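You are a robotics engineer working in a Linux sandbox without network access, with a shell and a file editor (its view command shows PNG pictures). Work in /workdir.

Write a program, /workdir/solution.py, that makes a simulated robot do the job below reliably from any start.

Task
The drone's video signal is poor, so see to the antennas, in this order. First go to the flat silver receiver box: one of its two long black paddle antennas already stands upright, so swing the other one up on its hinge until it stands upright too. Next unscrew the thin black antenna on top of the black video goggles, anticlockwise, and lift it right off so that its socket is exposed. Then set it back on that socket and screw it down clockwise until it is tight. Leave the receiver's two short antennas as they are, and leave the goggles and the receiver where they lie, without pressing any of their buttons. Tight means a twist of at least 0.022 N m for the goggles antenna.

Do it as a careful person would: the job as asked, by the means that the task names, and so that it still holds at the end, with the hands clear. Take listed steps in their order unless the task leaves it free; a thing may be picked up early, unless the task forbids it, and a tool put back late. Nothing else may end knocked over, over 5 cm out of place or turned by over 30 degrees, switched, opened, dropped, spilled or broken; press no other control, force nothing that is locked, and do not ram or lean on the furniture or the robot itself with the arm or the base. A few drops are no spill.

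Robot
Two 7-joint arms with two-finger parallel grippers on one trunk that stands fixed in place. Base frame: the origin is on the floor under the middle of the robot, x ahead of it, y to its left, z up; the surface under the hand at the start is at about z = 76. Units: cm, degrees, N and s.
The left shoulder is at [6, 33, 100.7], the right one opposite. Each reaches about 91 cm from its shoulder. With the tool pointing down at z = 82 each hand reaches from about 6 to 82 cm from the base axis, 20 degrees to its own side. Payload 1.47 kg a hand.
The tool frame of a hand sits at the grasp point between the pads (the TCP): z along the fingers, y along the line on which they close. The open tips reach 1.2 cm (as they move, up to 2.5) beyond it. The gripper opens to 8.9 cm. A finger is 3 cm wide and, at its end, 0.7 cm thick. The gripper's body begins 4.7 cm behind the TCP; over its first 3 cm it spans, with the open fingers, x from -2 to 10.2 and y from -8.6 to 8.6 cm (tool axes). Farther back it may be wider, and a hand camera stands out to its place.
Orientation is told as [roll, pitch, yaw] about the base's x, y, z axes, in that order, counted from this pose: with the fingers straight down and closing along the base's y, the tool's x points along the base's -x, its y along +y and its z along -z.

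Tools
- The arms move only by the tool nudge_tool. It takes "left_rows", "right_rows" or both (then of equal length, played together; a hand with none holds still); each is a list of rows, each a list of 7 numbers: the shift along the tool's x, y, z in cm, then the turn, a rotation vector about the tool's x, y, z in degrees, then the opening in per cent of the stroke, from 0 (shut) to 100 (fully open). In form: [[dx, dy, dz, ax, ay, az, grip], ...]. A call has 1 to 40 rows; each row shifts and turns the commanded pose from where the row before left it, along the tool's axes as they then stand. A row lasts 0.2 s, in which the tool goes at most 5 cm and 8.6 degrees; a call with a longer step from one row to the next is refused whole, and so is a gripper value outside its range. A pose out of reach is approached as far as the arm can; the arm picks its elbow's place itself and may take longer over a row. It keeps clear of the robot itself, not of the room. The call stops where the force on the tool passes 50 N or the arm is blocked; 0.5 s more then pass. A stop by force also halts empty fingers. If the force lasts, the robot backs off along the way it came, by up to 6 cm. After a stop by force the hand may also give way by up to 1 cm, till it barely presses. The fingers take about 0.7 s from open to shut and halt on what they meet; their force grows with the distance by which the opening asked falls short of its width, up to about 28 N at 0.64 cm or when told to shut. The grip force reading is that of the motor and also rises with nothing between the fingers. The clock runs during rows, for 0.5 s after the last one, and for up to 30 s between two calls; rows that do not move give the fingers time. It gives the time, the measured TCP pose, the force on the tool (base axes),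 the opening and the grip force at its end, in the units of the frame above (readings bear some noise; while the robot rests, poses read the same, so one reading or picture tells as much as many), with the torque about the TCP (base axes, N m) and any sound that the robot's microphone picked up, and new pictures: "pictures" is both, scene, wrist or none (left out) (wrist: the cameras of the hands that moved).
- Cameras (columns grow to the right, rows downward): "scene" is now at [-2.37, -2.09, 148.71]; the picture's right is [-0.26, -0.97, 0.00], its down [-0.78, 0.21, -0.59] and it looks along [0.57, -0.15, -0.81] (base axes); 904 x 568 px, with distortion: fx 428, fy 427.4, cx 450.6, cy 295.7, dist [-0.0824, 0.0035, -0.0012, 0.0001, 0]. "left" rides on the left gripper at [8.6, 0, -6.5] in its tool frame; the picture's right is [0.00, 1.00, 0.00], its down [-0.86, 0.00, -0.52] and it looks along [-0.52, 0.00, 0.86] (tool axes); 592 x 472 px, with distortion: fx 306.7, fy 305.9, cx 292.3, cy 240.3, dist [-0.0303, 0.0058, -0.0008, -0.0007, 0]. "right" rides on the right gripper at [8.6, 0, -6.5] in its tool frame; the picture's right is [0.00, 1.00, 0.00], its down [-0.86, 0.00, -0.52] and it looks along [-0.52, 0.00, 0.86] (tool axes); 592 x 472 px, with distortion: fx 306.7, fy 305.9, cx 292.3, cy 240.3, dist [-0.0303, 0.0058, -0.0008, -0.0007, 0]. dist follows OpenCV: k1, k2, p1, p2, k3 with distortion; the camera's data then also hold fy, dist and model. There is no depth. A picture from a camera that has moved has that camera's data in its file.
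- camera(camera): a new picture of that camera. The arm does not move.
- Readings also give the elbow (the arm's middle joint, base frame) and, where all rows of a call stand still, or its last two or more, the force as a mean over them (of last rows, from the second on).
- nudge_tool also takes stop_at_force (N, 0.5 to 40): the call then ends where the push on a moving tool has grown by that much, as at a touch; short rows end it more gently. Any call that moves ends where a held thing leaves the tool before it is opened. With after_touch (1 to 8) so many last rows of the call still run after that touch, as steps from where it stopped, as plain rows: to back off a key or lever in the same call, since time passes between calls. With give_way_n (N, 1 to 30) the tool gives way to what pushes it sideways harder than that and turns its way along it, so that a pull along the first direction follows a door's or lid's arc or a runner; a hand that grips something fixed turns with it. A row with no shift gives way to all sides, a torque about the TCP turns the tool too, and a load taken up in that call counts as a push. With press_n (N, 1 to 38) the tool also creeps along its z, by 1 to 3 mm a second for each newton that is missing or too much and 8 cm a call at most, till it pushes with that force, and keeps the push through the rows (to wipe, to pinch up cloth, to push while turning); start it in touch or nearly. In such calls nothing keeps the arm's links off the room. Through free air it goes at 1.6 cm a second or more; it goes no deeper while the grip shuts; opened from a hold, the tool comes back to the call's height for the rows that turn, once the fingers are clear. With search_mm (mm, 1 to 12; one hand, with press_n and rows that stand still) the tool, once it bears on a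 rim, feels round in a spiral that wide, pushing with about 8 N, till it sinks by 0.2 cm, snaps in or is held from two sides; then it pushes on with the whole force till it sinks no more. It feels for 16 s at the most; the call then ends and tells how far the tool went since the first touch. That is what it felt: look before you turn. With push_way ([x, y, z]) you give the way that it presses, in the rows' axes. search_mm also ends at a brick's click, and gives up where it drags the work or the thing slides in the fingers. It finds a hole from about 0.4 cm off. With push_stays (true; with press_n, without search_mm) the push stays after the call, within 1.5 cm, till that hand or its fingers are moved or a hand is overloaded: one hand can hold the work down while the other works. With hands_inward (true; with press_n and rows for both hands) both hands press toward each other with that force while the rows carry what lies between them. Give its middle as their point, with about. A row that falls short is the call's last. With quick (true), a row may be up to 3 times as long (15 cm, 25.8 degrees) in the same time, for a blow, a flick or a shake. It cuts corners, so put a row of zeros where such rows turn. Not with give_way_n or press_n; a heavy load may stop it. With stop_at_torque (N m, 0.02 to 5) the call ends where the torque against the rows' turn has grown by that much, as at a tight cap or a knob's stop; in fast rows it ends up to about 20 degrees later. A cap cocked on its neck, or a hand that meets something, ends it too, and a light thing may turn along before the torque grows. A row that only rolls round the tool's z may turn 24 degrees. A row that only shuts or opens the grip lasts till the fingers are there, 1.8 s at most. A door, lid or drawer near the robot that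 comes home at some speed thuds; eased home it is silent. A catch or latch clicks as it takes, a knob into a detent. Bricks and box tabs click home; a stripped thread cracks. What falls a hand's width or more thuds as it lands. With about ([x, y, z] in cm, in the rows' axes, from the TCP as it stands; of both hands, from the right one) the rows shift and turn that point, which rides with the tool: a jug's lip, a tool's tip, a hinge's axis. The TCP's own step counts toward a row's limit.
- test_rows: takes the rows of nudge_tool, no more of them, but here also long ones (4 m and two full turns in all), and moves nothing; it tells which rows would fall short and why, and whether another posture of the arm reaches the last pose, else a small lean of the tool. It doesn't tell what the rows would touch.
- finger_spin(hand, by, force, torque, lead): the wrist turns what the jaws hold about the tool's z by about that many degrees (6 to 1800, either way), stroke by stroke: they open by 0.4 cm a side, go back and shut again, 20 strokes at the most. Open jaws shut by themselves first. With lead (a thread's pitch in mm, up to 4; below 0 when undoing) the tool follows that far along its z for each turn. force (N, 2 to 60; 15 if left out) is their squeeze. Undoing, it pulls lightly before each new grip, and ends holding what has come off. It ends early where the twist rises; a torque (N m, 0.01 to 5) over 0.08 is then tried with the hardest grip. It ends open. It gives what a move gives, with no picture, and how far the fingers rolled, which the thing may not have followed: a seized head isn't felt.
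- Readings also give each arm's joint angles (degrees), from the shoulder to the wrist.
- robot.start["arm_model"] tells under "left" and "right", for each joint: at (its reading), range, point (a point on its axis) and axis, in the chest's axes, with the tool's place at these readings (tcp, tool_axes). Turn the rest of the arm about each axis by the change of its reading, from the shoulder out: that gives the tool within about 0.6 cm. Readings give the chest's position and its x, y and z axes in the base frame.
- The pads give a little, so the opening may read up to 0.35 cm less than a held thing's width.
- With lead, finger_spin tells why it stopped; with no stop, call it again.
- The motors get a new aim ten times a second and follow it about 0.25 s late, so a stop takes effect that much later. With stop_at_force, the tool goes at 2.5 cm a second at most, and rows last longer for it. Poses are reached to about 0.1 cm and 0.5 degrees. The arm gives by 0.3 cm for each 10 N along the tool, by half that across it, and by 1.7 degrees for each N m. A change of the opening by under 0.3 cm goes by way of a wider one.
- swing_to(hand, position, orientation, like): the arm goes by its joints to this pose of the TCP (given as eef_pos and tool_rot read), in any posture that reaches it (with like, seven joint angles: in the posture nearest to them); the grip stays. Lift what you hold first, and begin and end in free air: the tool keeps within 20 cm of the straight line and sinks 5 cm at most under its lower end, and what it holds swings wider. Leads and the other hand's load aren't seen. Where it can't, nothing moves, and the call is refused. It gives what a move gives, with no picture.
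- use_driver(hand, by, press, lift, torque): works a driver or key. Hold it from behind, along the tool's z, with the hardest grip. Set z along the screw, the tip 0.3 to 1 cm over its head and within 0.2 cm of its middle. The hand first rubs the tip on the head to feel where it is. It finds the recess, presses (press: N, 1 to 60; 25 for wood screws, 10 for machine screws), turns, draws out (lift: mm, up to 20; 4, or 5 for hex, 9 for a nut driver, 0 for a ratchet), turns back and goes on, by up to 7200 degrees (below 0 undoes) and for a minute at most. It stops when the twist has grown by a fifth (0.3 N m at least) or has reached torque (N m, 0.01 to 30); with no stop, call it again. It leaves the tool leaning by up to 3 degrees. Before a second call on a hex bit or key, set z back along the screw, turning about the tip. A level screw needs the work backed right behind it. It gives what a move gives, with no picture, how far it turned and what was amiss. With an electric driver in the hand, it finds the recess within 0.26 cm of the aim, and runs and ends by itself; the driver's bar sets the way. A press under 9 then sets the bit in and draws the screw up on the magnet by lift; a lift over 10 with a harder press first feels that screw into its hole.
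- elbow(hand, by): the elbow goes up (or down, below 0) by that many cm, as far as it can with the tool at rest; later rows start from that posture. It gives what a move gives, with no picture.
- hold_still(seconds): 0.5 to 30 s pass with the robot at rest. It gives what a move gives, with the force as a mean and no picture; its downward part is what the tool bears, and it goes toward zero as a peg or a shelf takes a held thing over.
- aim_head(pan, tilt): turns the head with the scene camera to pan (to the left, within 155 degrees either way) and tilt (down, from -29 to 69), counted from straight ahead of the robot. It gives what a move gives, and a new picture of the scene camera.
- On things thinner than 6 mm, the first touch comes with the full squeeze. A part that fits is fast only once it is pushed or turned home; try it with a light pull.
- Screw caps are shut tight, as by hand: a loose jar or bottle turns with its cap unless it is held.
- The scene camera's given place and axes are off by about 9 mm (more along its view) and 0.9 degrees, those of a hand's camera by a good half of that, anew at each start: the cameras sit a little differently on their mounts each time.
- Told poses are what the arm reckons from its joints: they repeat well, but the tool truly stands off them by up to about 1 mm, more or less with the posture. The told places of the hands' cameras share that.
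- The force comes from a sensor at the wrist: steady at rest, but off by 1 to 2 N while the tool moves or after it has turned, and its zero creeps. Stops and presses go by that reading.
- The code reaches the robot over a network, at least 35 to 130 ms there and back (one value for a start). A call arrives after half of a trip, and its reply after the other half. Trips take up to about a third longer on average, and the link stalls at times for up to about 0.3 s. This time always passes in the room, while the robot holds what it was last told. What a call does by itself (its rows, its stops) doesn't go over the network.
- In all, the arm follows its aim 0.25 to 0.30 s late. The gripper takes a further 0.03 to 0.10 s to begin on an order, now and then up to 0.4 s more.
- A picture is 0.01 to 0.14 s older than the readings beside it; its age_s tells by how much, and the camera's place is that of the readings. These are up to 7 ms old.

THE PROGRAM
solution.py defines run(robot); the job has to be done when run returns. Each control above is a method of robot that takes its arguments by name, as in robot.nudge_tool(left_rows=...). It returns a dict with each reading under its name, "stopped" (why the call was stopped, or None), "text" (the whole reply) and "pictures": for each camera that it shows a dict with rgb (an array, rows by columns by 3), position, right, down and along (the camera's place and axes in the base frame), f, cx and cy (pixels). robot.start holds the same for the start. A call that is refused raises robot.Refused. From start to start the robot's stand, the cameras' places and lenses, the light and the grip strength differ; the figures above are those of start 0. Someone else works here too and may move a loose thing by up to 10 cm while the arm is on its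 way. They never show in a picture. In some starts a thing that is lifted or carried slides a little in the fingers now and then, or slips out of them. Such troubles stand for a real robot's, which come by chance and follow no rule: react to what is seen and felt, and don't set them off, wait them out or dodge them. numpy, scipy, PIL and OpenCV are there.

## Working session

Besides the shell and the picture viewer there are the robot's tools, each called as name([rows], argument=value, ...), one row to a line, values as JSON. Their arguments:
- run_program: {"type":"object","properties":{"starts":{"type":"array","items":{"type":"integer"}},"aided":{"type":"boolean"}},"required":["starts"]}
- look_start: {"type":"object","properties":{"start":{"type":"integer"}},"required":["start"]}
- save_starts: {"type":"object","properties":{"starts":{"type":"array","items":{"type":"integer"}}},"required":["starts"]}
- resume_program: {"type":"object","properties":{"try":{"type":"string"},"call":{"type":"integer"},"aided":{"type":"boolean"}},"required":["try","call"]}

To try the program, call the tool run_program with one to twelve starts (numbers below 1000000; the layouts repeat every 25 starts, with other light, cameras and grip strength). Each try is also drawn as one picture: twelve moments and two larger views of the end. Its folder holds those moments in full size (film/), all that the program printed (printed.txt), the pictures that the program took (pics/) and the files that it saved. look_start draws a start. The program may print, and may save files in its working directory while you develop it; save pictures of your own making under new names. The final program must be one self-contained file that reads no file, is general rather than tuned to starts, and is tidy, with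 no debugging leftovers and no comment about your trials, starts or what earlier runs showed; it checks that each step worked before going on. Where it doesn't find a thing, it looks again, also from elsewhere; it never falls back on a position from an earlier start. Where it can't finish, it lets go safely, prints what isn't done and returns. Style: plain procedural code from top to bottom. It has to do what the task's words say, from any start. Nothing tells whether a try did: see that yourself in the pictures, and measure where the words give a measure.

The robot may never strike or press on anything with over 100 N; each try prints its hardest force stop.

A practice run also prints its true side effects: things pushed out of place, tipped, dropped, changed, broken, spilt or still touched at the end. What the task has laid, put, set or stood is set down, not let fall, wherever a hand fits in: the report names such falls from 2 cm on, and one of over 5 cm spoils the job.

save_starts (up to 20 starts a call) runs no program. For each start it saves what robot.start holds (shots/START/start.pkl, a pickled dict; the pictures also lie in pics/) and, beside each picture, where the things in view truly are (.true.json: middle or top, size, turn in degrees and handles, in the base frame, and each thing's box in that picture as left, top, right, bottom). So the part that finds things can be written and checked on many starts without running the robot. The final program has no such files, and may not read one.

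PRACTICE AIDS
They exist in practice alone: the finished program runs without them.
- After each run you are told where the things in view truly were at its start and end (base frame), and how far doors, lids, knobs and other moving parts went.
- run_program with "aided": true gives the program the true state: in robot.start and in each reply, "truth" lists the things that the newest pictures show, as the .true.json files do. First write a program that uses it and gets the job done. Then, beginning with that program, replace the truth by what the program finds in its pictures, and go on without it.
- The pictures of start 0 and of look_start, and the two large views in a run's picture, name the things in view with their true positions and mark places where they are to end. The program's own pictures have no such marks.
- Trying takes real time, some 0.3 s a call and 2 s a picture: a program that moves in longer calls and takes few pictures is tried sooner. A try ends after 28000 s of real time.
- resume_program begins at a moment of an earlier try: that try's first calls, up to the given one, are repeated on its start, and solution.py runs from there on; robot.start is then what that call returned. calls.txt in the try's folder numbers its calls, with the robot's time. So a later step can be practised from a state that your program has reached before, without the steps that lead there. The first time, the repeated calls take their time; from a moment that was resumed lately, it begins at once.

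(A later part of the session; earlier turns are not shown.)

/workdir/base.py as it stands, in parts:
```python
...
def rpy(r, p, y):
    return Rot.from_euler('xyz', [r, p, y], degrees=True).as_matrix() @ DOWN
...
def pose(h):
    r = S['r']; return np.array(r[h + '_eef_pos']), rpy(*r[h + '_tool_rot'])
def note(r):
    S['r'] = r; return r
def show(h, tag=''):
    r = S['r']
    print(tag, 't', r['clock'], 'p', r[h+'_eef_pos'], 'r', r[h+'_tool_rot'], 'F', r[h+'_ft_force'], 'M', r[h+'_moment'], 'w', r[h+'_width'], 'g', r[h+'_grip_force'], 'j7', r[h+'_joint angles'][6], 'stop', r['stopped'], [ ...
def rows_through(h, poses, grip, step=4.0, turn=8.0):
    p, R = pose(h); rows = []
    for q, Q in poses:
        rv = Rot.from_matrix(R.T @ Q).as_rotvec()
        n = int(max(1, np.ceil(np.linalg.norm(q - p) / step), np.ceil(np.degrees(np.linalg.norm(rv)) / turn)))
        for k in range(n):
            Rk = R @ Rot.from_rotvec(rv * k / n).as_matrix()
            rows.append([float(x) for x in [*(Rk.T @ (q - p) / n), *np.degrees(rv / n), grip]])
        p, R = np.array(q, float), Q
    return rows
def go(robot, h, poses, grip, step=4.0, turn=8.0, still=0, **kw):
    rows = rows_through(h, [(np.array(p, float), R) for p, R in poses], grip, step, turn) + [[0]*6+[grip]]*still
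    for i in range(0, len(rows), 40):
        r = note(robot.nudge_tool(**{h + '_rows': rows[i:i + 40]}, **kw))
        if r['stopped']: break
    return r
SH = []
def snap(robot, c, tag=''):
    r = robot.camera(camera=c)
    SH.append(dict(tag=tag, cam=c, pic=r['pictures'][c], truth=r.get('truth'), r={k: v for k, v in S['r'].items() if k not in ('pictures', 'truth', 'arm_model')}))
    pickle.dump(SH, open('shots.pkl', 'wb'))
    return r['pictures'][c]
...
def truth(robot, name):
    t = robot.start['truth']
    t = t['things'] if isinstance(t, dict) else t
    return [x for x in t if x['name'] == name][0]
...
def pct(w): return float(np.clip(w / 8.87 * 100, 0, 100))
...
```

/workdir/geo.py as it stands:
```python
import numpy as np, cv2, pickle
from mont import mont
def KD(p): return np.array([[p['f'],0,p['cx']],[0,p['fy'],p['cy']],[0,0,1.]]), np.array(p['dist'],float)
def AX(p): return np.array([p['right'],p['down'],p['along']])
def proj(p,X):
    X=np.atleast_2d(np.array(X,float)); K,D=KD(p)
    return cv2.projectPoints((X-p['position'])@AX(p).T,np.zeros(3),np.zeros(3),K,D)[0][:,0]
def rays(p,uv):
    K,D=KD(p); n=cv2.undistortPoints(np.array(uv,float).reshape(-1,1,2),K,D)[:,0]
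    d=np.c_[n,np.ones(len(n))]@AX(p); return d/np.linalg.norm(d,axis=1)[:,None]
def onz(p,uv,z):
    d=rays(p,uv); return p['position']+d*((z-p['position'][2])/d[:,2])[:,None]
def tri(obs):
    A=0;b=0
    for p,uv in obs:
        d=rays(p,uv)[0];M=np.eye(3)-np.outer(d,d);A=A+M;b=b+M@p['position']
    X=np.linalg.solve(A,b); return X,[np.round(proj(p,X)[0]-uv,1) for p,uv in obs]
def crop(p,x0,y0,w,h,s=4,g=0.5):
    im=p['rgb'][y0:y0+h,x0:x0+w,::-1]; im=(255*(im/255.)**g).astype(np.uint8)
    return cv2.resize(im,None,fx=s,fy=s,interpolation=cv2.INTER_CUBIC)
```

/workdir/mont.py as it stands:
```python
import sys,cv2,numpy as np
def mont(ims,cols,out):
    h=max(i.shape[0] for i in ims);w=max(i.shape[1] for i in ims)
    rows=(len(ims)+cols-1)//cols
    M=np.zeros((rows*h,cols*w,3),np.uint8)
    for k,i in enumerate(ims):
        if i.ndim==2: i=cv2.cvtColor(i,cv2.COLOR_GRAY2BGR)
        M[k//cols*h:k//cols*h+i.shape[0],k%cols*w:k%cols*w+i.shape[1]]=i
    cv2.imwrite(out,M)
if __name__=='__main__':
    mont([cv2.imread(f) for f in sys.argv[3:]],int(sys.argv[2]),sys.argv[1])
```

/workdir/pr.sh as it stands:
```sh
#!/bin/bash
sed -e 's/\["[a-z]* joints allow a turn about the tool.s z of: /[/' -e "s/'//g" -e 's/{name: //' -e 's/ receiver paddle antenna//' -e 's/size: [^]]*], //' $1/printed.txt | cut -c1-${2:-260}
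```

```bash
cd /workdir; ./pr.sh runs/005_start0 200| grep -v "^ t" | head -16; python3 - <<'E'
import re
L=open('/workdir/runs/005_start0/printed.txt').read().split('\n')
for i,l in enumerate(L):
    if l.startswith('turned'):
        f=lambda s:re.search(r'p \[.*?, .*?, (.*?)\].*F (\[.*?\])',s).groups()
        T=[eval(x[5:]) for x in L[i+2:i+4] if x.startswith('   T')]
        print(l[:9],*f(l),*f(L[i+1]),*[(t['centre'],t['yaw'],t['tilt'],t['foot_top_z'][0]) for t in T])
E
python3 -c "
from geo import *
S=pickle.load(open('runs/005_start0/shots.pkl','rb'))
mont([S[i]['pic']['rgb'][...,::-1] for i in (0,1,4)]+[crop(S[6]['pic'],0,0,592,472,1,.7),crop(S[-1]['pic'],200,150,197,157,3),crop(S[-2]['pic'],200,236,197,157,3)],3,'v/a.png')
"
```

```text
[0.7, -22.8, -0.6, 120.7, -0.3, 82.2, -89.7]
[-28.9, 43.5, 17.0, 84.6, 45.0, 57.8, 127.5]
[-28.4, 47.4, 19.6, 89.1, 46.6, 49.8, 122.6]
   T first, centre: [68.3, 25.4, 80.2], axis: [0.94, -0.35, 0.0], pivot: [66.3, 19.9, 77.1], now: 27.9}
   T first, centre: [67.7, 22.8, 82.8], axis: [0.93, -0.37, 0.0], pivot: [66.4, 19.6, 77.1], now: 59.0}
   T first, centre: [66.7, 20.3, 83.7], axis: [0.93, -0.38, 0.0], pivot: [66.4, 19.6, 77.1], now: 83.5}
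   T video receiver, centre: [60.9, 15.2, 77.0], yaw: -68.0, tilt: 0, foot_top_z: [76.0, 78.0]}
   T first, centre: [66.4, 19.6, 83.7], axis: [0.93, -0.38, 0.0], pivot: [66.4, 19.6, 77.1], now: 89.7}
   T video receiver, centre: [60.9, 15.2, 77.0], yaw: -68.0, tilt: 0, foot_top_z: [76.0, 78.0]}
   T first, centre: [66.4, 19.6, 83.7], axis: [0.93, -0.38, 0.0], pivot: [66.4, 19.6, 77.1], now: 89.7}
   T video receiver, centre: [60.9, 15.2, 77.0], yaw: -68.0, tilt: 0, foot_top_z: [76.0, 78.0]}
[2.7, 16.7, 4.2, 110.7, -1.0, 52.6, -13.4]
turned 0 t 44.4 p [58.56, -26.83, 87.96] r [-0.1, -0.1, -89.7] F [0.3, -0.7, 2.7] M [0.09, 0.15, -0.03] w 1.09 g 17.5 j7 -80.2 stop None [[290.0, -100.0]"]
pull t 46.1 p [58.55, -26.82, 88.06] r [-0.1, -0.1, -90.2] F [0.4, -1.1, -3.0] M [0.13, 0.05, -0.04] w 1.09 g 18.0 j7 -79.8 stop None [[290.0, -100.0]"]
   T video goggles, centre: [53.2, -32.3, 80.4], yaw: -79.0, tilt: 1, foot_top_z: [75.7, 85.0]}
   T goggles antenna, centre: [58.6, -26.3, 88.6], yaw: -13.0, tilt: 0, foot_top_z: [84.7, 92.5]}
turned 0  87.96 [0.3, -0.7, 2.7] 88.06 [0.4, -1.1, -3.0] ([53.2, -32.3, 80.4], -79.0, 1, 75.7) ([58.6, -26.3, 88.6], -13.0, 0, 84.7)
turned 1  87.94 [-1.7, -0.3, 2.8] 88.28 [1.2, 1.6, 1.2] ([53.2, -32.3, 80.3], -79.0, 0, 75.8) ([58.6, -27.4, 88.5], 166.0, 0, 84.6)
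turned 2  87.92 [0.3, -0.6, 2.9] 88.18 [-1.3, -0.6, -0.4] ([53.4, -32.4, 80.6], -78.0, 3, 75.6) ([58.6, -27.3, 89.0], -152.0, 3, 85.0)
turned 3  88.06 [0.2, 0.2, 3.1] 88.09 [0.8, -0.9, -2.0] ([53.2, -32.9, 80.4], -78.0, 0, 75.8) ([58.6, -26.8, 88.6], 0.0, 1, 84.6)
turned 4  88.1 [1.2, -0.4, -0.1] 88.3 [0.7, -0.2, -0.1] ([53.6, -32.1, 80.3], -75.0, 0, 75.8) ([58.6, -27.0, 88.8], 176.0, 0, 84.9)
turned 5  88.1 [0.5, -0.7, 0.1] 88.34 [0.6, -0.3, 0.0] ([53.3, -32.9, 80.3], -78.0, 0, 75.8) ([58.6, -26.5, 88.8], -3.0, 4, 84.8)
turned 6  88.14 [1.0, 0.0, 0.0] 88.44 [0.7, -0.5, -0.2] ([53.7, -32.3, 80.3], -74.0, 0, 75.8) ([58.6, -27.3, 88.8], 178.0, 5, 84.8)
turned 7  88.25 [0.4, -0.4, -0.1] 88.45 [0.5, -0.7, -0.1] ([53.3, -33.0, 80.3], -77.0, 0, 75.8) ([58.7, -26.4, 88.9], -3.0, 5, 84.9)
turned 8  88.14 [0.5, 0.0, 0.2] 88.46 [0.8, -0.7, -0.3] ([53.8, -32.3, 80.3], -73.0, 0, 75.8) ([58.5, -27.2, 88.9], 174.0, 6, 84.8)
turned 9  88.22 [0.6, -0.8, 0.0] 88.54 [0.8, -0.7, 0.0] ([53.5, -33.1, 80.3], -77.0, 0, 75.8) ([58.6, -26.5, 88.9], -10.0, 5, 84.8)
turned 10 88.34 [0.9, -0.2, -0.1] 88.55 [0.8, -0.5, -0.2] ([53.8, -32.4, 80.3], -73.0, 0, 75.8) ([58.6, -27.2, 88.9], 172.0, 5, 84.9)
turned 11 88.28 [0.3, -0.6, 0.1] 88.57 [0.6, -0.7, -0.1] ([53.5, -33.2, 80.3], -75.0, 0, 75.8) ([58.7, -26.6, 88.9], -15.0, 2, 84.9)
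turned 12 88.35 [0.8, -0.5, 0.0] 88.53 [0.7, -0.8, -0.3] ([53.8, -32.4, 80.3], -71.0, 0, 75.8) ([58.4, -27.2, 88.7], 164.0, 6, 84.7)
turned 13 88.4 [0.5, -0.7, -0.2] 88.62 [0.8, -0.6, -0.1] ([53.5, -33.2, 80.3], -75.0, 0, 75.8) ([58.7, -26.4, 88.9], -13.0, 5, 84.8)
```

View /workdir/v/a.png

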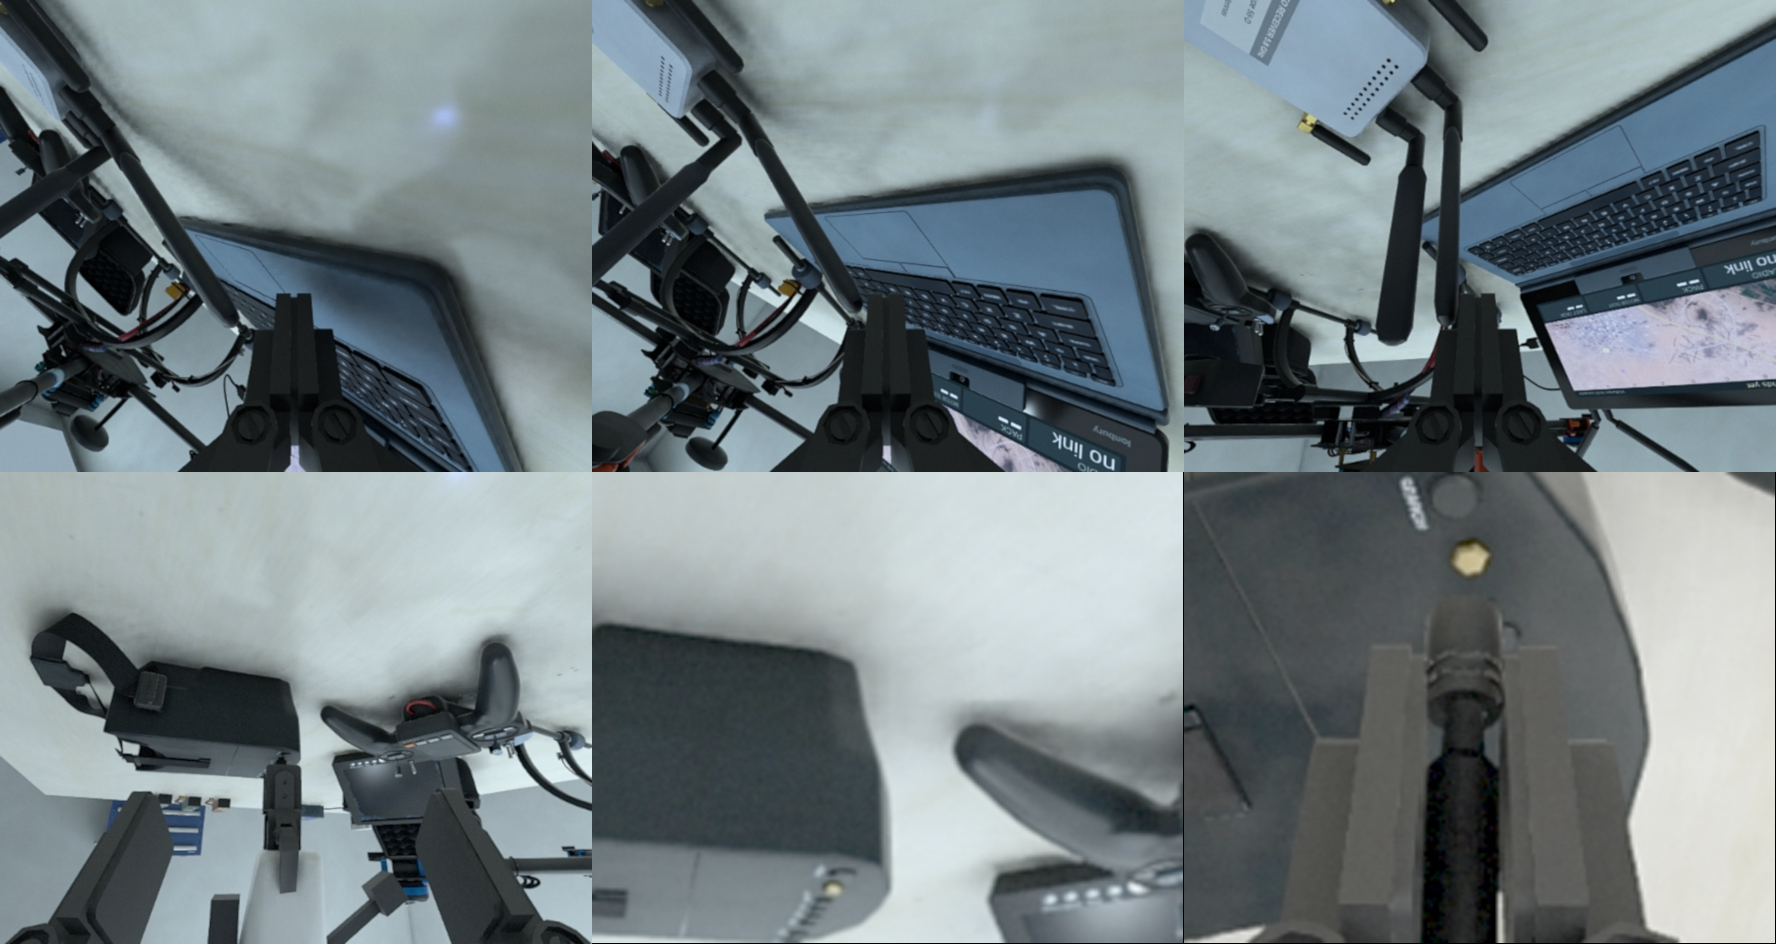

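```bash
cd /workdir; ./pr.sh runs/005_start0 250| grep "^turned\|^pull" | head -10; sed -n 22,50p runs/005_start0/calls.txt | tr '\n' ';'; python3 -c "
from geo import *
S=pickle.load(open('runs/005_start0/shots.pkl','rb'))
mont([crop(S[i]['pic'],200,256,197,216,3) for i in range(7,13)],3,'v/a.png')
"
```

```text
turned 0 t 44.4 p [58.56, -26.83, 87.96] r [-0.1, -0.1, -89.7] F [0.3, -0.7, 2.7] M [0.09, 0.15, -0.03] w 1.09 g 17.5 j7 -80.2 stop None [[290.0, -100.0]"]
pull t 46.1 p [58.55, -26.82, 88.06] r [-0.1, -0.1, -90.2] F [0.4, -1.1, -3.0] M [0.13, 0.05, -0.04] w 1.09 g 18.0 j7 -79.8 stop None [[290.0, -100.0]"]
turned 1 t 62.3 p [58.56, -26.77, 87.94] r [-0.2, 0.2, -90.0] F [-1.7, -0.3, 2.8] M [0.09, 0.14, -0.04] w 1.09 g 27.9 j7 -80.1 stop None [[290.0, -100.0]"]
pull t 64.7 p [58.62, -26.8, 88.28] r [0.1, -0.2, -89.9] F [1.2, 1.6, 1.2] M [0.13, 0.04, -0.04] w 1.09 g 15.4 j7 -79.9 stop None [[290.0, -100.0]"]
turned 2 t 81.4 p [58.53, -26.8, 87.92] r [-1.6, 0.0, -90.0] F [0.3, -0.6, 2.9] M [0.2, 0.58, -0.04] w 1.24 g 18.4 j7 -80.1 stop None [[290.0, -100.0]"]
pull t 83.0 p [58.48, -26.83, 88.18] r [-0.2, 0.2, -89.9] F [-1.3, -0.6, -0.4] M [0.16, 0.61, -0.03] w 1.24 g 18.2 j7 -80.4 stop None [[260.0, -100.0]"]
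turned 3 t 99.8 p [58.58, -26.77, 88.06] r [0.5, -0.4, -89.6] F [0.2, 0.2, 3.1] M [0.15, -0.09, -0.04] w 1.12 g 27.2 j7 -79.8 stop None [[290.0, -100.0]"]
pull t 101.5 p [58.56, -26.83, 88.09] r [0.1, -0.2, -90.1] F [0.8, -0.9, -2.0] M [0.08, -0.11, -0.04] w 1.12 g 28.2 j7 -79.7 stop None [[290.0, -100.0]"]
turned 4 t 118.1 p [58.63, -26.79, 88.1] r [0.1, -0.2, -90.1] F [1.2, -0.4, -0.1] M [0.12, 0.08, -0.04] w 1.12 g 16.8 j7 -79.6 stop None [[290.0, -100.0]"]
pull t 119.8 p [58.59, -26.89, 88.3] r [-0.2, 0.0, -89.7] F [0.7, -0.2, -0.1] M [0.06, 0.1, -0.04] w 1.12 g 17.2 j7 -80.4 stop None [[290.0, -100.0]"]
22 46.1 s nudge_tool;23 46.2 s camera;24 47.1 s nudge_tool;25 48.5 s nudge_tool;26 54.4 s nudge_tool;27 56.0 s nudge_tool;28 62.3 s nudge_tool;29 64.7 s nudge_tool;30 64.8 s camera;31 65.7 s nudge_tool;32 67.6 s nudge_tool;33 73.4 s nudge_tool;34 75.1 s nudge_tool;35 81.4 s nudge_tool;36 83.0 s nudge_tool;37 83.1 s camera;38 84.0 s nudge_tool;39 85.5 s nudge_tool;40 91.3 s nudge_tool;41 93.6 s nudge_tool;42 99.8 s nudge_tool;43 101.5 s nudge_tool;44 101.6 s camera;45 102.5 s nudge_tool;46 103.9 s nudge_tool;47 109.8 s nudge_tool;48 111.9 s nudge_tool;49 118.1 s nudge_tool;50 119.8 s nudge_tool;
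```

View /workdir/v/a.png

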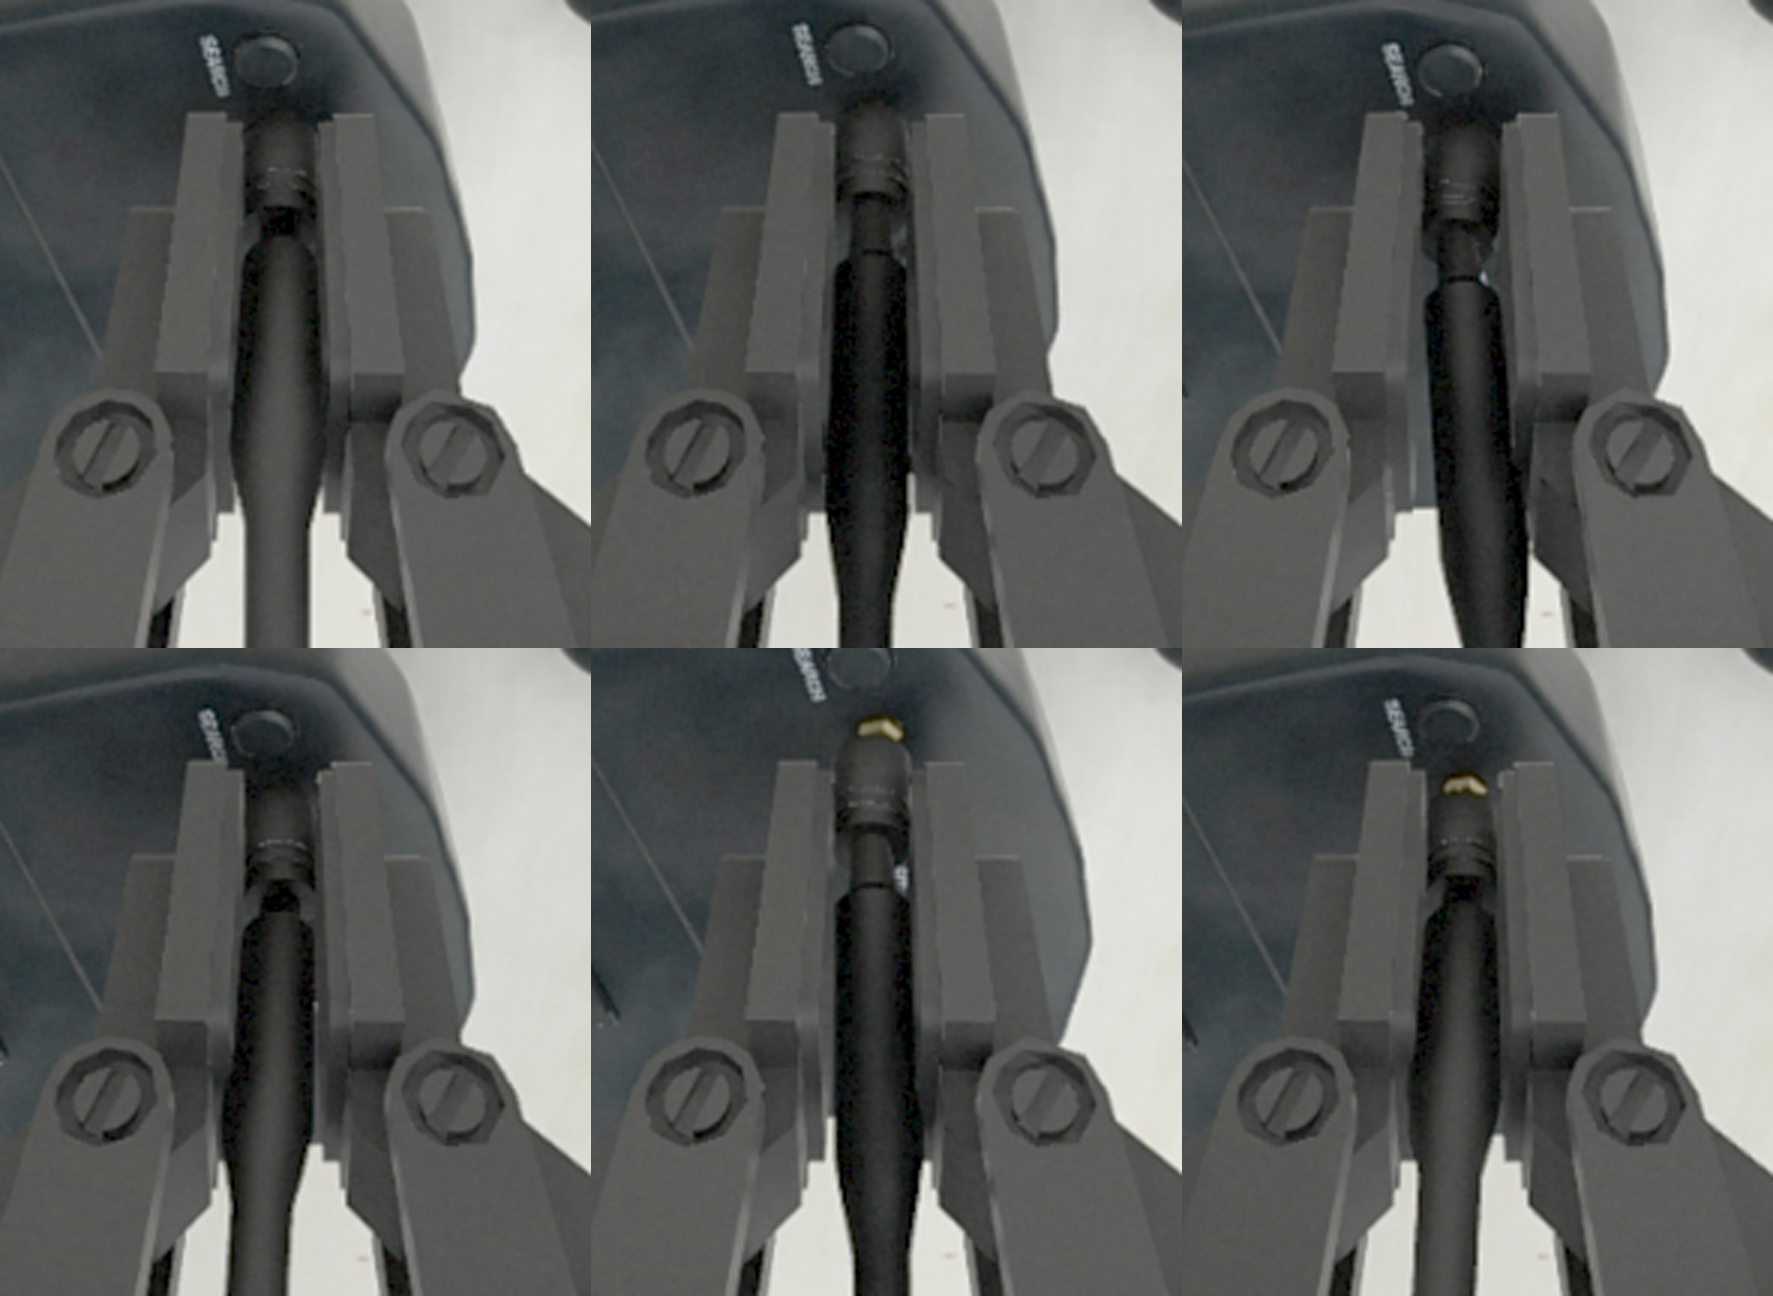

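```bash
cd /workdir; python3 - <<'E'
s=open('base.py').read()
s=s.replace("""    p, R = pose(h); rows = []
    for q, Q in poses:""","""    p, R = S.get(h) or pose(h); rows = []
    for q, Q in poses:""").replace("""    return rows
def go""","""    S[h] = p, R
    return rows
def go""").replace("""        if r['stopped']: break""","""        if r['stopped'] or 'out of reach' in r['text']:
            S[h] = None; break""")
open('base.py','w').write(s)
E
cat > e5.py <<'E'
def brief(robot):
    snap(robot, 'right')
    print('    ', [(t['centre'], t['yaw'], t['tilt'], t['foot_top_z']) for t in SH[-1]['truth'] if t['name'] in ('goggles antenna', 'video goggles')])
def run(robot):
    note(robot.start)
    A = np.array(truth(robot, 'goggles antenna')['centre']) + [-0.5, -0.2, 0]
    go(robot, 'right', [([42, -33, 108], rpy(0, 0, -60))], 100)
    note(robot.swing_to(hand='right', position=[42, -33, 108], orientation=[0, 0, -90], like=[0, -20, 0, 120, 0, 75, -90])); S['right'] = np.array([42., -33, 108]), rpy(0, 0, -90)
    h = 'right'
    def at(z, yaw): return np.array([A[0], A[1], z]), rpy(0, 0, yaw)
    go(robot, h, [([50, -27, 104], rpy(0, 0, -100)), at(98, -159)], pct(5), still=2); show(h)
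    for z in (88.4, 88.0, 87.9, 87.8, 87.7, 87.6, 87.5):
        go(robot, h, [at(z, -159)], pct(5), step=1, still=3); show(h, 'palm')
        if z == 88.4: f0 = S['r']['right_ft_force'][2]
        if S['r']['right_ft_force'][2] - f0 > 2: break
    z = 88.3
    go(robot, h, [at(z, -159)], pct(5))
    y0 = -159
    for k in range(6):
        go(robot, h, [], 0, still=4); show(h, 'shut')
        z += 0.07 * (-90 - y0) / 360
        go(robot, h, [at(z, (y0 - 90) / 2), at(z, -90)], 0, turn=8, still=4); show(h, 'turned %d' % k); f0 = S['r']['right_ft_force'][2]
        go(robot, h, [at(z + .3, -90)], 0, still=4); show(h, 'pull'); f1 = S['r']['right_ft_force'][2]
        brief(robot)
        im = SH[-1]['pic']['rgb'][240:330, 270:320].astype(int)
        if ((im[..., 0] - im[..., 2]) > 40).sum() > 10: break
        go(robot, h, [at(z, -90)], 0)
        go(robot, h, [], pct(5), still=2)
        go(robot, h, [at(z, -180), at(z, -270)], pct(5), turn=20, still=2); y0 = -270; show(h, 'back')
    go(robot, h, [at(z + 3, -90)], 0, step=.5, still=3); show(h, 'lift'); brief(robot)
    for dz in (.5, .2, .1, 0, -.1):
        go(robot, h, [at(z + dz, -90)], 0, step=.5, still=3); show(h, 'down')
    brief(robot)
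    z -= .1
    for k in range(3):
        for y in (-120, -150, -180, -210, -240, -270):
            z -= 0.07 / 12
            go(robot, h, [at(z, y)], 0, still=3); show(h, 'in')
        go(robot, h, [], pct(5), still=3); show(h, 'open'); brief(robot)
        z = 88.35
        go(robot, h, [at(z, -270), at(z, -180), at(z, -90)], pct(5), turn=20, still=2); show(h, 'back')
        go(robot, h, [], 0, still=4); show(h, 'shut')
E
cat base.py e5.py > solution.py
```

```text
(no output)
```

run_program(starts=[0], aided=true)

```text
start 0: the program ran to its end; ended at 179 s after 91 calls; force stops 0; side effects: goggles antenna is still touched; picture: runs/006_start0/film.png
truly, at the start (base frame, cm): first receiver paddle antenna middle [68.6, 26.1, 78.7], turned to 13.7 degrees (shut 14.0, open 90.0); video goggles middle [53.1, -32.3, 80.3], turned -79.0 degrees; goggles antenna middle [59.1, -26.6, 88.5], turned -79.0 degrees; front right motor middle [73.7, -27.3, 97.0], turned to -0.0 degrees (shut 0.0, open 360.0); goggles power button middle [59.1, -28.8, 84.2], slid to -0.0 (shut 0.0, open 0.1); goggles search button middle [58.4, -25.5, 84.3], slid to -0.0 (shut 0.0, open 0.1); goggles channel up button middle [59.4, -30.0, 84.2], slid to -0.0 (shut 0.0, open 0.1); goggles band up button middle [59.7, -31.1, 84.2], slid to -0.0 (shut 0.0, open 0.1); goggles menu button middle [59.9, -32.2, 84.2], slid to -0.0 (shut 0.0, open 0.1); goggles band down button middle [60.3, -34.2, 84.2], slid to -0.0 (shut 0.0, open 0.1); goggles channel down button middle [60.6, -35.7, 84.2], slid to -0.0 (shut 0.0, open 0.1); transmitter power button middle [73.2, -23.3, 81.7], slid to -0.0 (shut 0.0, open 0.1); transmitter bind button middle [73.6,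 -22.0, 81.7], slid to -0.0 (shut 0.0, open 0.1); pitch stick middle [76.7, -28.7, 83.0], turned to 0.0 degrees (shut 0.0, open 25.0); transmitter beeper button middle [74.0, -20.7, 81.7], slid to -0.0 (shut 0.0, open 0.1); transmitter calibrate button middle [74.4, -19.3, 81.7], slid to -0.0 (shut 0.0, open 0.1)
truly, at the end (base frame, cm): first receiver paddle antenna middle [68.6, 26.1, 78.7], turned to 13.7 degrees (shut 14.0, open 90.0); video goggles middle [53.2, -32.4, 80.3], turned -78.0 degrees; goggles antenna middle [58.5, -27.5, 88.5], turned 166.0 degrees; goggles search button middle [58.4, -25.5, 84.3], slid to -0.0 (shut 0.0, open 0.1); transmitter power button middle [73.2, -23.3, 81.7], slid to -0.0 (shut 0.0, open 0.1); transmitter bind button middle [73.6, -22.0, 81.7], slid to -0.0 (shut 0.0, open 0.1); goggles top strap middle [42.7, -34.0, 80.1], its own corners [[44.9, -34.8, 84.3], [44.8, -32.4, 84.3], [39.7, -33.5, 76.3], [40.3, -35.8, 76.3]], 61% lying open; roll gimbal middle [76.7, -28.6, 81.1], turned to -0.0 degrees (shut 0.0, open 25.0); radio transmitter middle [76.0, -22.1, 78.6], turned -107.0 degrees; first goggles side strap middle [39.7, -26.3, 77.7], its own corners [[45.2, -25.3, 79.5], [43.9, -25.4, 81.6], [35.7, -31.9, 76.3], [38.1, -31.9, 76.3]], 60% lying open; yaw gimbal middle [80.1, -17.3, 81.2], turned to 0.0 degrees (shut 0.0, open 25.0); second goggles side strap middle [42.6, -42.2, 77.4], its own corners [[47.3, -42.9, 81.5], [48.7, -41.9, 79.8], [38.6, -37.6, 76.3], [36.3, -38.2, 76.3]], 75% lying open; goggles head pad middle [37.7, -34.8, 76.3], turned -86.0 degrees; action camera middle [73.1, -4.3, 90.1], turned -90.0 degrees; camera record button middle [70.9, -2.3, 90.6], slid to -0.0 (shut 0.0, open 0.1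); monitor source button middle [81.6, -41.5, 78.5], slid to -0.0 (shut 0.0, open 0.1)
truly, parts that move: first receiver paddle antenna turns from 14 (shut) to 90 (open) degrees: 13.7 at the start, 13.7 to 13.7 on the way, 13.7 at the end; front right motor turns from 0 (shut) to 360 (open) degrees: -0 at the start, -0 to -0 on the way, -0 at the end; goggles power button slides from 0 (shut) to 1 (open) mm: -0 at the start, -0 to -0 on the way, -0 at the end; goggles search button slides from 0 (shut) to 1 (open) mm: -0 at the start, -0 to -0 on the way, -0 at the end; goggles channel up button slides from 0 (shut) to 1 (open) mm: -0 at the start, -0 to -0 on the way, -0 at the end; goggles band up button slides from 0 (shut) to 1 (open) mm: -0 at the start, -0 to -0 on the way, -0 at the end; goggles menu button slides from 0 (shut) to 1 (open) mm: -0 at the start, -0 to -0 on the way, -0 at the end; goggles band down button slides from 0 (shut) to 1 (open) mm: -0 at the start, -0 to -0 on the way, -0 at the end
] w 5.0 g 0.0 j7 51.9 stop None ["right joints allow a turn about the tool's z of: [120.0, -230.0]"]
     [([53.2, -32.3, 80.3], -78.0, 0, [75.8, 84.8]), ([58.6, -26.1, 88.5], -15.0, 0, [84.6, 92.5])]
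back t 157.4 p [58.55, -26.8, 88.42] r [0.0, -0.5, -90.0] F [-1.6, 1.1, 0.5] M [-0.23, -0.2, 0.09] w 5.0 g 0.0 j7 -128.1 stop None ["right joints allow a turn about the tool's z of: [300.0, -50.0]"]
shut t 159.3 p [58.55, -26.8, 88.42] r [0.1, -0.2, -90.1] F [-1.1, 2.0, 0.4] M [-0.2, -0.21, 0.09] w 1.09 g 28.2 j7 -128.1 stop None ["right joints allow a turn about the tool's z of: [300.0, -50.0]"]
in t 161.3 p [58.56, -26.81, 88.4] r [0.0, -0.2, -119.8] F [-2.3, 1.3, 0.7] M [-0.29, -0.23, 0.11] w 1.09 g 28.0 j7 -98.4 stop None ["right joints allow a turn about the tool's z of: [270.0, -80.0]"]
in t 163.4 p [58.54, -26.78, 88.41] r [-0.1, -0.2, -149.8] F [-2.2, 1.7, 0.7] M [-0.26, -0.31, 0.12] w 1.09 g 27.6 j7 -68.4 stop None ["right joints allow a turn about the tool's z of: [240.0, -110.0]"]
in t 165.5 p [58.56, -26.83, 88.4] r [-0.1, -0.3, 179.9] F [-2.3, 1.8, 0.6] M [-0.33, -0.33, 0.13] w 1.09 g 28.0 j7 -38.1 stop None ["right joints allow a turn about the tool's z of: [210.0, -140.0]"]
in t 167.5 p [58.58, -26.79, 88.4] r [0.2, -0.2, 150.2] F [-2.6, 1.5, 1.0] M [-0.29, -0.29, 0.12] w 1.09 g 27.8 j7 -8.4 stop None ["right joints allow a turn about the tool's z of: [180.0, -170.0]"]
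in t 169.6 p [58.59, -26.81, 88.39] r [0.2, -0.1, 120.0] F [-1.6, 1.9, 0.8] M [-0.23, -0.28, 0.11] w 1.09 g 27.7 j7 21.7 stop None ["right joints allow a turn about the tool's z of: [150.0, -200.0]"]
in t 171.7 p [58.61, -26.79, 88.41] r [0.2, 0.1, 90.1] F [-1.3, 1.0, 0.6] M [-0.22, -0.22, 0.09] w 1.09 g 27.7 j7 51.7 stop None ["right joints allow a turn about the tool's z of: [120.0, -230.0]"]
open t 173.3 p [58.61, -26.79, 88.41] r [0.2, 0.1, 90.1] F [-1.6, 1.0, 0.7] M [-0.2, -0.2, 0.09] w 5.0 g 0.2 j7 51.7 stop None ["right joints allow a turn about the tool's z of: [120.0, -230.0]"]
     [([53.2, -32.4, 80.3], -78.0, 0, [75.8, 84.8]), ([58.5, -27.5, 88.5], 166.0, 0, [84.6, 92.4])]
back t 176.7 p [58.58, -26.8, 88.44] r [0.1, -0.1, -90.2] F [-1.6, 0.9, 0.6] M [-0.19, -0.21, 0.09] w 5.0 g 0.1 j7 -127.9 stop None ["right joints allow a turn about the tool's z of: [300.0, -50.0]"]
shut t 178.6 p [58.59, -26.79, 88.44] r [0.0, -0.1, -90.2] F [-0.8, 1.0, 0.6] M [-0.21, -0.19, 0.1] w 1.09 g 27.2 j7 -127.9 stop None ["right joints allow a turn about the tool's z of: [300.0, -50.0]"]
```

```bash
cd /workdir; cat > pq.py <<'E'
import re,sys
for l in open(sys.argv[1]+'/printed.txt'):
    m=re.match(r"(.*) t \S+ p \[.*?, .*?, (.*?)\] r \[.*?, .*?, (.*?)\] F \[(.*?)\] M \[(.*?)\] w (\S+) g (\S+) j7 \S+ stop (.*)",l)
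    if m:
        g=list(m.groups()); g[-1]=re.sub(r'"\w+ joints allow[^"]*"|None|\[|\]','',g[-1]); print(' | '.join(g).replace(',',''))
    else: print(l.rstrip()[:200])
E
python3 pq.py runs/006_start0
```

```text
 | 98.02 | -159.0 | -2.2 1.6 0.7 | -0.32 -0.29 0.13 | 5.0 | 0.0 |  
palm | 88.45 | -159.0 | -2.3 1.6 0.6 | -0.33 -0.3 0.14 | 5.0 | 0.1 |  
palm | 88.06 | -159.0 | -2.2 1.6 0.8 | -0.32 -0.28 0.14 | 5.0 | 0.1 |  
palm | 87.95 | -159.0 | -2.2 1.7 0.8 | -0.34 -0.29 0.13 | 5.0 | 0.1 |  
palm | 87.86 | -159.0 | -2.3 1.5 0.6 | -0.31 -0.3 0.13 | 5.0 | 0.1 |  
palm | 87.76 | -159.0 | -2.2 1.6 0.7 | -0.32 -0.28 0.13 | 5.0 | 0.0 |  
palm | 87.66 | -159.0 | -2.2 1.6 0.6 | -0.32 -0.28 0.13 | 5.0 | 0.0 |  
palm | 87.64 | -159.0 | -1.7 1.8 2.5 | -0.32 -0.28 0.13 | 5.0 | 0.0 |  
shut | 88.3 | -159.0 | -2.1 1.8 0.4 | -0.31 -0.32 0.12 | 1.09 | 27.7 |  
turned 0 | 88.32 | -90.1 | -2.0 0.9 0.7 | -0.24 -0.23 0.09 | 1.09 | 28.1 |  
pull | 88.54 | -90.1 | -2.0 0.6 -2.5 | -0.21 -0.29 0.09 | 1.09 | 27.7 |  
     [([53.2, -32.2, 80.4], -79.0, 1, [75.7, 85.1]), ([58.6, -26.2, 88.7], -11.0, 1, [84.8, 92.6])]
back | 88.32 | 89.8 | -1.6 1.1 0.4 | -0.22 -0.21 0.09 | 5.0 | 0.1 |  
shut | 88.33 | 89.9 | -0.6 1.6 0.6 | -0.23 -0.25 0.09 | 1.09 | 28.1 |  
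turned 1 | 88.33 | -90.1 | -1.9 1.1 0.5 | -0.26 -0.21 0.09 | 1.09 | 27.5 |  
pull | 88.56 | -90.1 | -1.9 0.6 -2.5 | -0.22 -0.27 0.09 | 1.09 | 27.7 |  
     [([53.2, -32.3, 80.4], -80.0, 1, [75.7, 85.1]), ([58.6, -27.6, 88.7], 169.0, 1, [84.8, 92.7])]
back | 88.31 | 90.0 | -1.7 1.0 0.4 | -0.21 -0.23 0.09 | 5.0 | 0.0 |  
shut | 88.31 | 90.0 | -0.4 1.6 0.5 | -0.2 -0.2 0.09 | 1.09 | 27.8 |  
turned 2 | 88.32 | -90.1 | -0.3 2.7 0.6 | -0.18 -0.2 0.09 | 1.09 | 27.9 |  
pull | 88.56 | -90.1 | -1.9 0.7 -2.4 | -0.21 -0.27 0.08 | 1.09 | 27.5 |  
     [([53.3, -32.2, 80.4], -79.0, 1, [75.7, 85.2]), ([58.6, -26.2, 88.8], -12.0, 1, [84.8, 92.7])]
back | 88.31 | 90.1 | -1.7 1.0 0.4 | -0.2 -0.22 0.1 | 5.0 | 0.2 |  
shut | 88.33 | 90.1 | -0.3 1.7 0.4 | -0.21 -0.21 0.1 | 1.09 | 27.6 |  
turned 3 | 88.34 | -90.3 | -1.7 1.0 0.4 | -0.21 -0.23 0.09 | 1.09 | 28.1 |  
pull | 88.64 | -90.3 | -1.8 1.0 0.3 | -0.21 -0.24 0.09 | 1.09 | 27.7 |  
     [([53.2, -32.4, 80.3], -80.0, 0, [75.8, 84.8]), ([58.6, -27.6, 88.9], 167.0, 0, [84.9, 92.8])]
back | 88.37 | 89.9 | -1.7 1.0 0.2 | -0.22 -0.23 0.09 | 5.0 | 0.1 |  
shut | 88.35 | 90.0 | -1.6 1.0 0.2 | -0.21 -0.23 0.09 | 1.09 | 28.1 |  
turned 4 | 88.37 | -90.0 | -0.2 1.8 0.6 | -0.18 -0.24 0.09 | 1.09 | 27.5 |  
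pull | 88.65 | -90.0 | -1.5 0.9 0.5 | -0.2 -0.19 0.09 | 1.09 | 27.6 |  
     [([53.3, -32.2, 80.3], -78.0, 0, [75.8, 84.8]), ([58.6, -25.8, 88.8], -13.0, 4, [84.8, 92.9])]
back | 88.33 | 90.0 | -1.6 1.1 0.4 | -0.22 -0.2 0.09 | 5.0 | 0.0 |  
shut | 88.33 | 90.0 | -1.6 1.1 0.3 | -0.22 -0.2 0.09 | 1.09 | 28.2 |  
turned 5 | 88.34 | -90.2 | -2.6 1.1 0.6 | -0.2 -0.19 0.09 | 1.09 | 28.2 |  
pull | 88.65 | -90.2 | -1.7 1.0 0.5 | -0.21 -0.23 0.09 | 1.09 | 28.5 |  
     [([53.2, -32.5, 80.3], -79.0, 0, [75.8, 84.8]), ([58.6, -27.9, 88.8], 164.0, 5, [84.8, 92.9])]
back | 88.29 | 89.9 | -1.7 1.1 0.4 | -0.23 -0.23 0.09 | 5.0 | 0.0 |  
lift | 90.29 | -33.4 | 0.8 -0.5 -0.3 | 0.1 0.12 -0.04 | 1.09 | 28.7 |  'right hand out of reach approached as far as the arm can: row 17 (row 17: joint 7 at its end (1 is at the shoulder); short by 0.2 cm and 8.0 degrees)' 
     [([53.2, -32.5, 80.3], -79.0, 0, [75.8, 84.8]), ([57.7, -26.3, 90.4], 41.0, 4, [86.4, 94.4])]
down | 90.25 | -33.9 | 0.5 -0.5 -0.1 | 0.11 0.07 -0.04 | 1.09 | 27.5 |  'right hand out of reach approached as far as the arm can: row 1 (row 1: joint 7 at its end (1 is at the shoulder); short by 0.2 cm and 7.0 degrees)' 
down | 90.22 | -34.0 | 0.8 -0.6 -0.4 | 0.13 0.12 -0.04 | 1.09 | 27.7 |  'right hand out of reach approached as far as the arm can: row 1 (row 1: joint 7 at its end (1 is at the shoulder); short by 0.2 cm and 7.0 degrees)' 
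down | 90.22 | -33.9 | 0.7 -0.6 -0.2 | 0.11 0.1 -0.04 | 1.09 | 27.6 |  'right hand out of reach approached as far as the arm can: row 1 (row 1: joint 7 at its end (1 is at the shoulder); short by 0.2 cm and 7.0 degrees)' 
down | 90.22 | -33.9 | 0.6 -0.7 -0.2 | 0.13 0.09 -0.04 | 1.09 | 28.0 |  'right hand out of reach approached as far as the arm can: row 1 (row 1: joint 7 at its end (1 is at the shoulder); short by 0.2 cm and 7.0 degrees)' 
down | 90.22 | -33.9 | 0.7 -0.6 -0.1 | 0.12 0.1 -0.04 | 1.09 | 28.1 |  'right hand out of reach approached as far as the arm can: row 1 (row 1: joint 7 at its end (1 is at the shoulder); short by 0.2 cm and 7.0 degrees)' 
     [([53.2, -32.5, 80.3], -79.0, 0, [75.8, 84.8]), ([57.7, -26.2, 90.4], 40.0, 4, [86.3, 94.4])]
in | 90.22 | -33.9 | 0.6 -0.6 -0.2 | 0.12 0.09 -0.04 | 1.09 | 27.5 |  'right hand out of reach approached as far as the arm can: row 1 (row 1: joint 7 at its end (1 is at the shoulder); short by 0.2 cm and 8.0 degrees)' 
in | 90.22 | -33.9 | 0.7 -0.6 -0.2 | 0.12 0.11 -0.04 | 1.09 | 27.7 |  'right hand out of reach approached as far as the arm can: row 1 (row 1: joint 7 at its end (1 is at the shoulder); short by 0.1 cm and 8.0 degrees)' 
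in | 90.22 | -33.9 | 0.7 -0.6 -0.2 | 0.13 0.1 -0.04 | 1.09 | 27.9 |  'right hand out of reach approached as far as the arm can: row 1 (row 1: joint 7 at its end (1 is at the shoulder); short by 0.1 cm and 8.0 degrees)' 
in | 90.22 | -33.9 | 0.7 -0.5 -0.2 | 0.12 0.09 -0.04 | 1.09 | 27.8 |  'right hand out of reach approached as far as the arm can: row 1 (row 1: joint 7 at its end (1 is at the shoulder); short by 0.1 cm and 8.0 degrees)' 
in | 88.42 | 120.0 | -1.5 3.1 1.0 | -0.28 -0.34 0.11 | 1.09 | 28.5 |  
in | 88.42 | 90.0 | -0.7 1.5 0.4 | -0.22 -0.19 0.09 | 1.09 | 27.8 |  
open | 88.42 | 90.0 | -1.5 1.1 0.6 | -0.23 -0.19 0.1 | 5.0 | 0.1 |  
     [([53.2, -32.5, 80.3], -79.0, 0, [75.8, 84.8]), ([58.5, -27.5, 88.6], 165.0, 0, [84.6, 92.5])]
back | 88.38 | -90.1 | -1.8 1.2 0.6 | -0.24 -0.23 0.09 | 5.0 | 0.0 |  
shut | 88.38 | -90.1 | -1.5 1.0 0.6 | -0.22 -0.23 0.09 | 1.09 | 28.3 |  
in | 88.37 | -120.2 | -2.1 1.1 0.7 | -0.31 -0.24 0.11 | 1.09 | 27.7 |  
in | 88.37 | -149.8 | -1.4 0.8 0.7 | -0.3 -0.31 0.12 | 1.09 | 27.9 |  
in | 88.36 | -179.9 | -2.3 1.3 0.7 | -0.33 -0.28 0.13 | 1.09 | 27.9 |  
in | 88.35 | 149.9 | -2.9 -0.2 0.8 | -0.32 -0.28 0.14 | 1.09 | 28.1 |  
in | 88.35 | 120.0 | -2.4 1.1 0.6 | -0.28 -0.25 0.11 | 1.09 | 27.8 |  
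in | 88.34 | 90.3 | -1.7 1.2 0.5 | -0.22 -0.22 0.09 | 1.09 | 28.1 |  
open | 88.35 | 89.8 | -1.5 0.9 0.7 | -0.2 -0.19 0.09 | 5.0 | 0.0 |  
     [([53.2, -32.3, 80.3], -78.0, 0, [75.8, 84.8]), ([58.6, -26.1, 88.5], -15.0, 0, [84.6, 92.5])]
back | 88.42 | -90.0 | -1.6 1.1 0.5 | -0.23 -0.2 0.09 | 5.0 | 0.0 |  
shut | 88.42 | -90.1 | -1.1 2.0 0.4 | -0.2 -0.21 0.09 | 1.09 | 28.2 |  
in | 88.4 | -119.8 | -2.3 1.3 0.7 | -0.29 -0.23 0.11 | 1.09 | 28.0 |  
in | 88.41 | -149.8 | -2.2 1.7 0.7 | -0.26 -0.31 0.12 | 1.09 | 27.6 |  
in | 88.4 | 179.9 | -2.3 1.8 0.6 | -0.33 -0.33 0.13 | 1.09 | 28.0 |  
in | 88.4 | 150.2 | -2.6 1.5 1.0 | -0.29 -0.29 0.12 | 1.09 | 27.8 |  
in | 88.39 | 120.0 | -1.6 1.9 0.8 | -0.23 -0.28 0.11 | 1.09 | 27.7 |  
in | 88.41 | 90.1 | -1.3 1.0 0.6 | -0.22 -0.22 0.09 | 1.09 | 27.7 |  
open | 88.41 | 90.1 | -1.6 1.0 0.7 | -0.2 -0.2 0.09 | 5.0 | 0.2 |  
     [([53.2, -32.4, 80.3], -78.0, 0, [75.8, 84.8]), ([58.5, -27.5, 88.5], 166.0, 0, [84.6, 92.4])]
back | 88.44 | -90.2 | -1.6 0.9 0.6 | -0.19 -0.21 0.09 | 5.0 | 0.1 |  
shut | 88.44 | -90.2 | -0.8 1.0 0.6 | -0.21 -0.19 0.1 | 1.09 | 27.2 |  
```

```bash
cd /workdir; tail -2 runs/006_start0/calls.txt; cat > e6.py <<'E'
def brief(robot):
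    snap(robot, 'right')
    print('    ', [(t['centre'], t['yaw'], t['tilt'], t['foot_top_z']) for t in SH[-1]['truth'] if t['name'] in ('goggles antenna', 'video goggles')])
def run(robot):
    note(robot.start); h = 'right'
    def extra(): return [l for l in S['r']['text'].split('\n') if not l.startswith(('left_', 'right_', 'chest', 'clock', 'head', 'right joints'))]
    y = -90; n = 0
    for k in range(60):
        d = 10 if y > -180 else 4
        y -= d
        r = note(robot.nudge_tool(right_rows=[[0, 0, 0, 0, 0, d, 0]] + [[0] * 7] * 4))
        m = r['right_moment'][2] - 0.132 * abs(np.sin(np.radians(y / 2)))
        print(y, r['right_tool_rot'][2], round(m, 3), r['right_ft_force'], r['right_width'], extra())
        if m > 0.02:
            n += 1
            if n % 2: brief(robot)
        if n > 16 or y < -370: break
    r = note(robot.nudge_tool(right_rows=[[0, 0, 0, 0, 0, 0, 56]] * 3 + [[0, 0, -2, 0, 0, 0, 56]] * 5)); brief(robot)
    print('.' * 1500)
E
cat base.py e6.py > solution.py
```

```text
90 176.7 s nudge_tool
91 178.6 s nudge_tool
```

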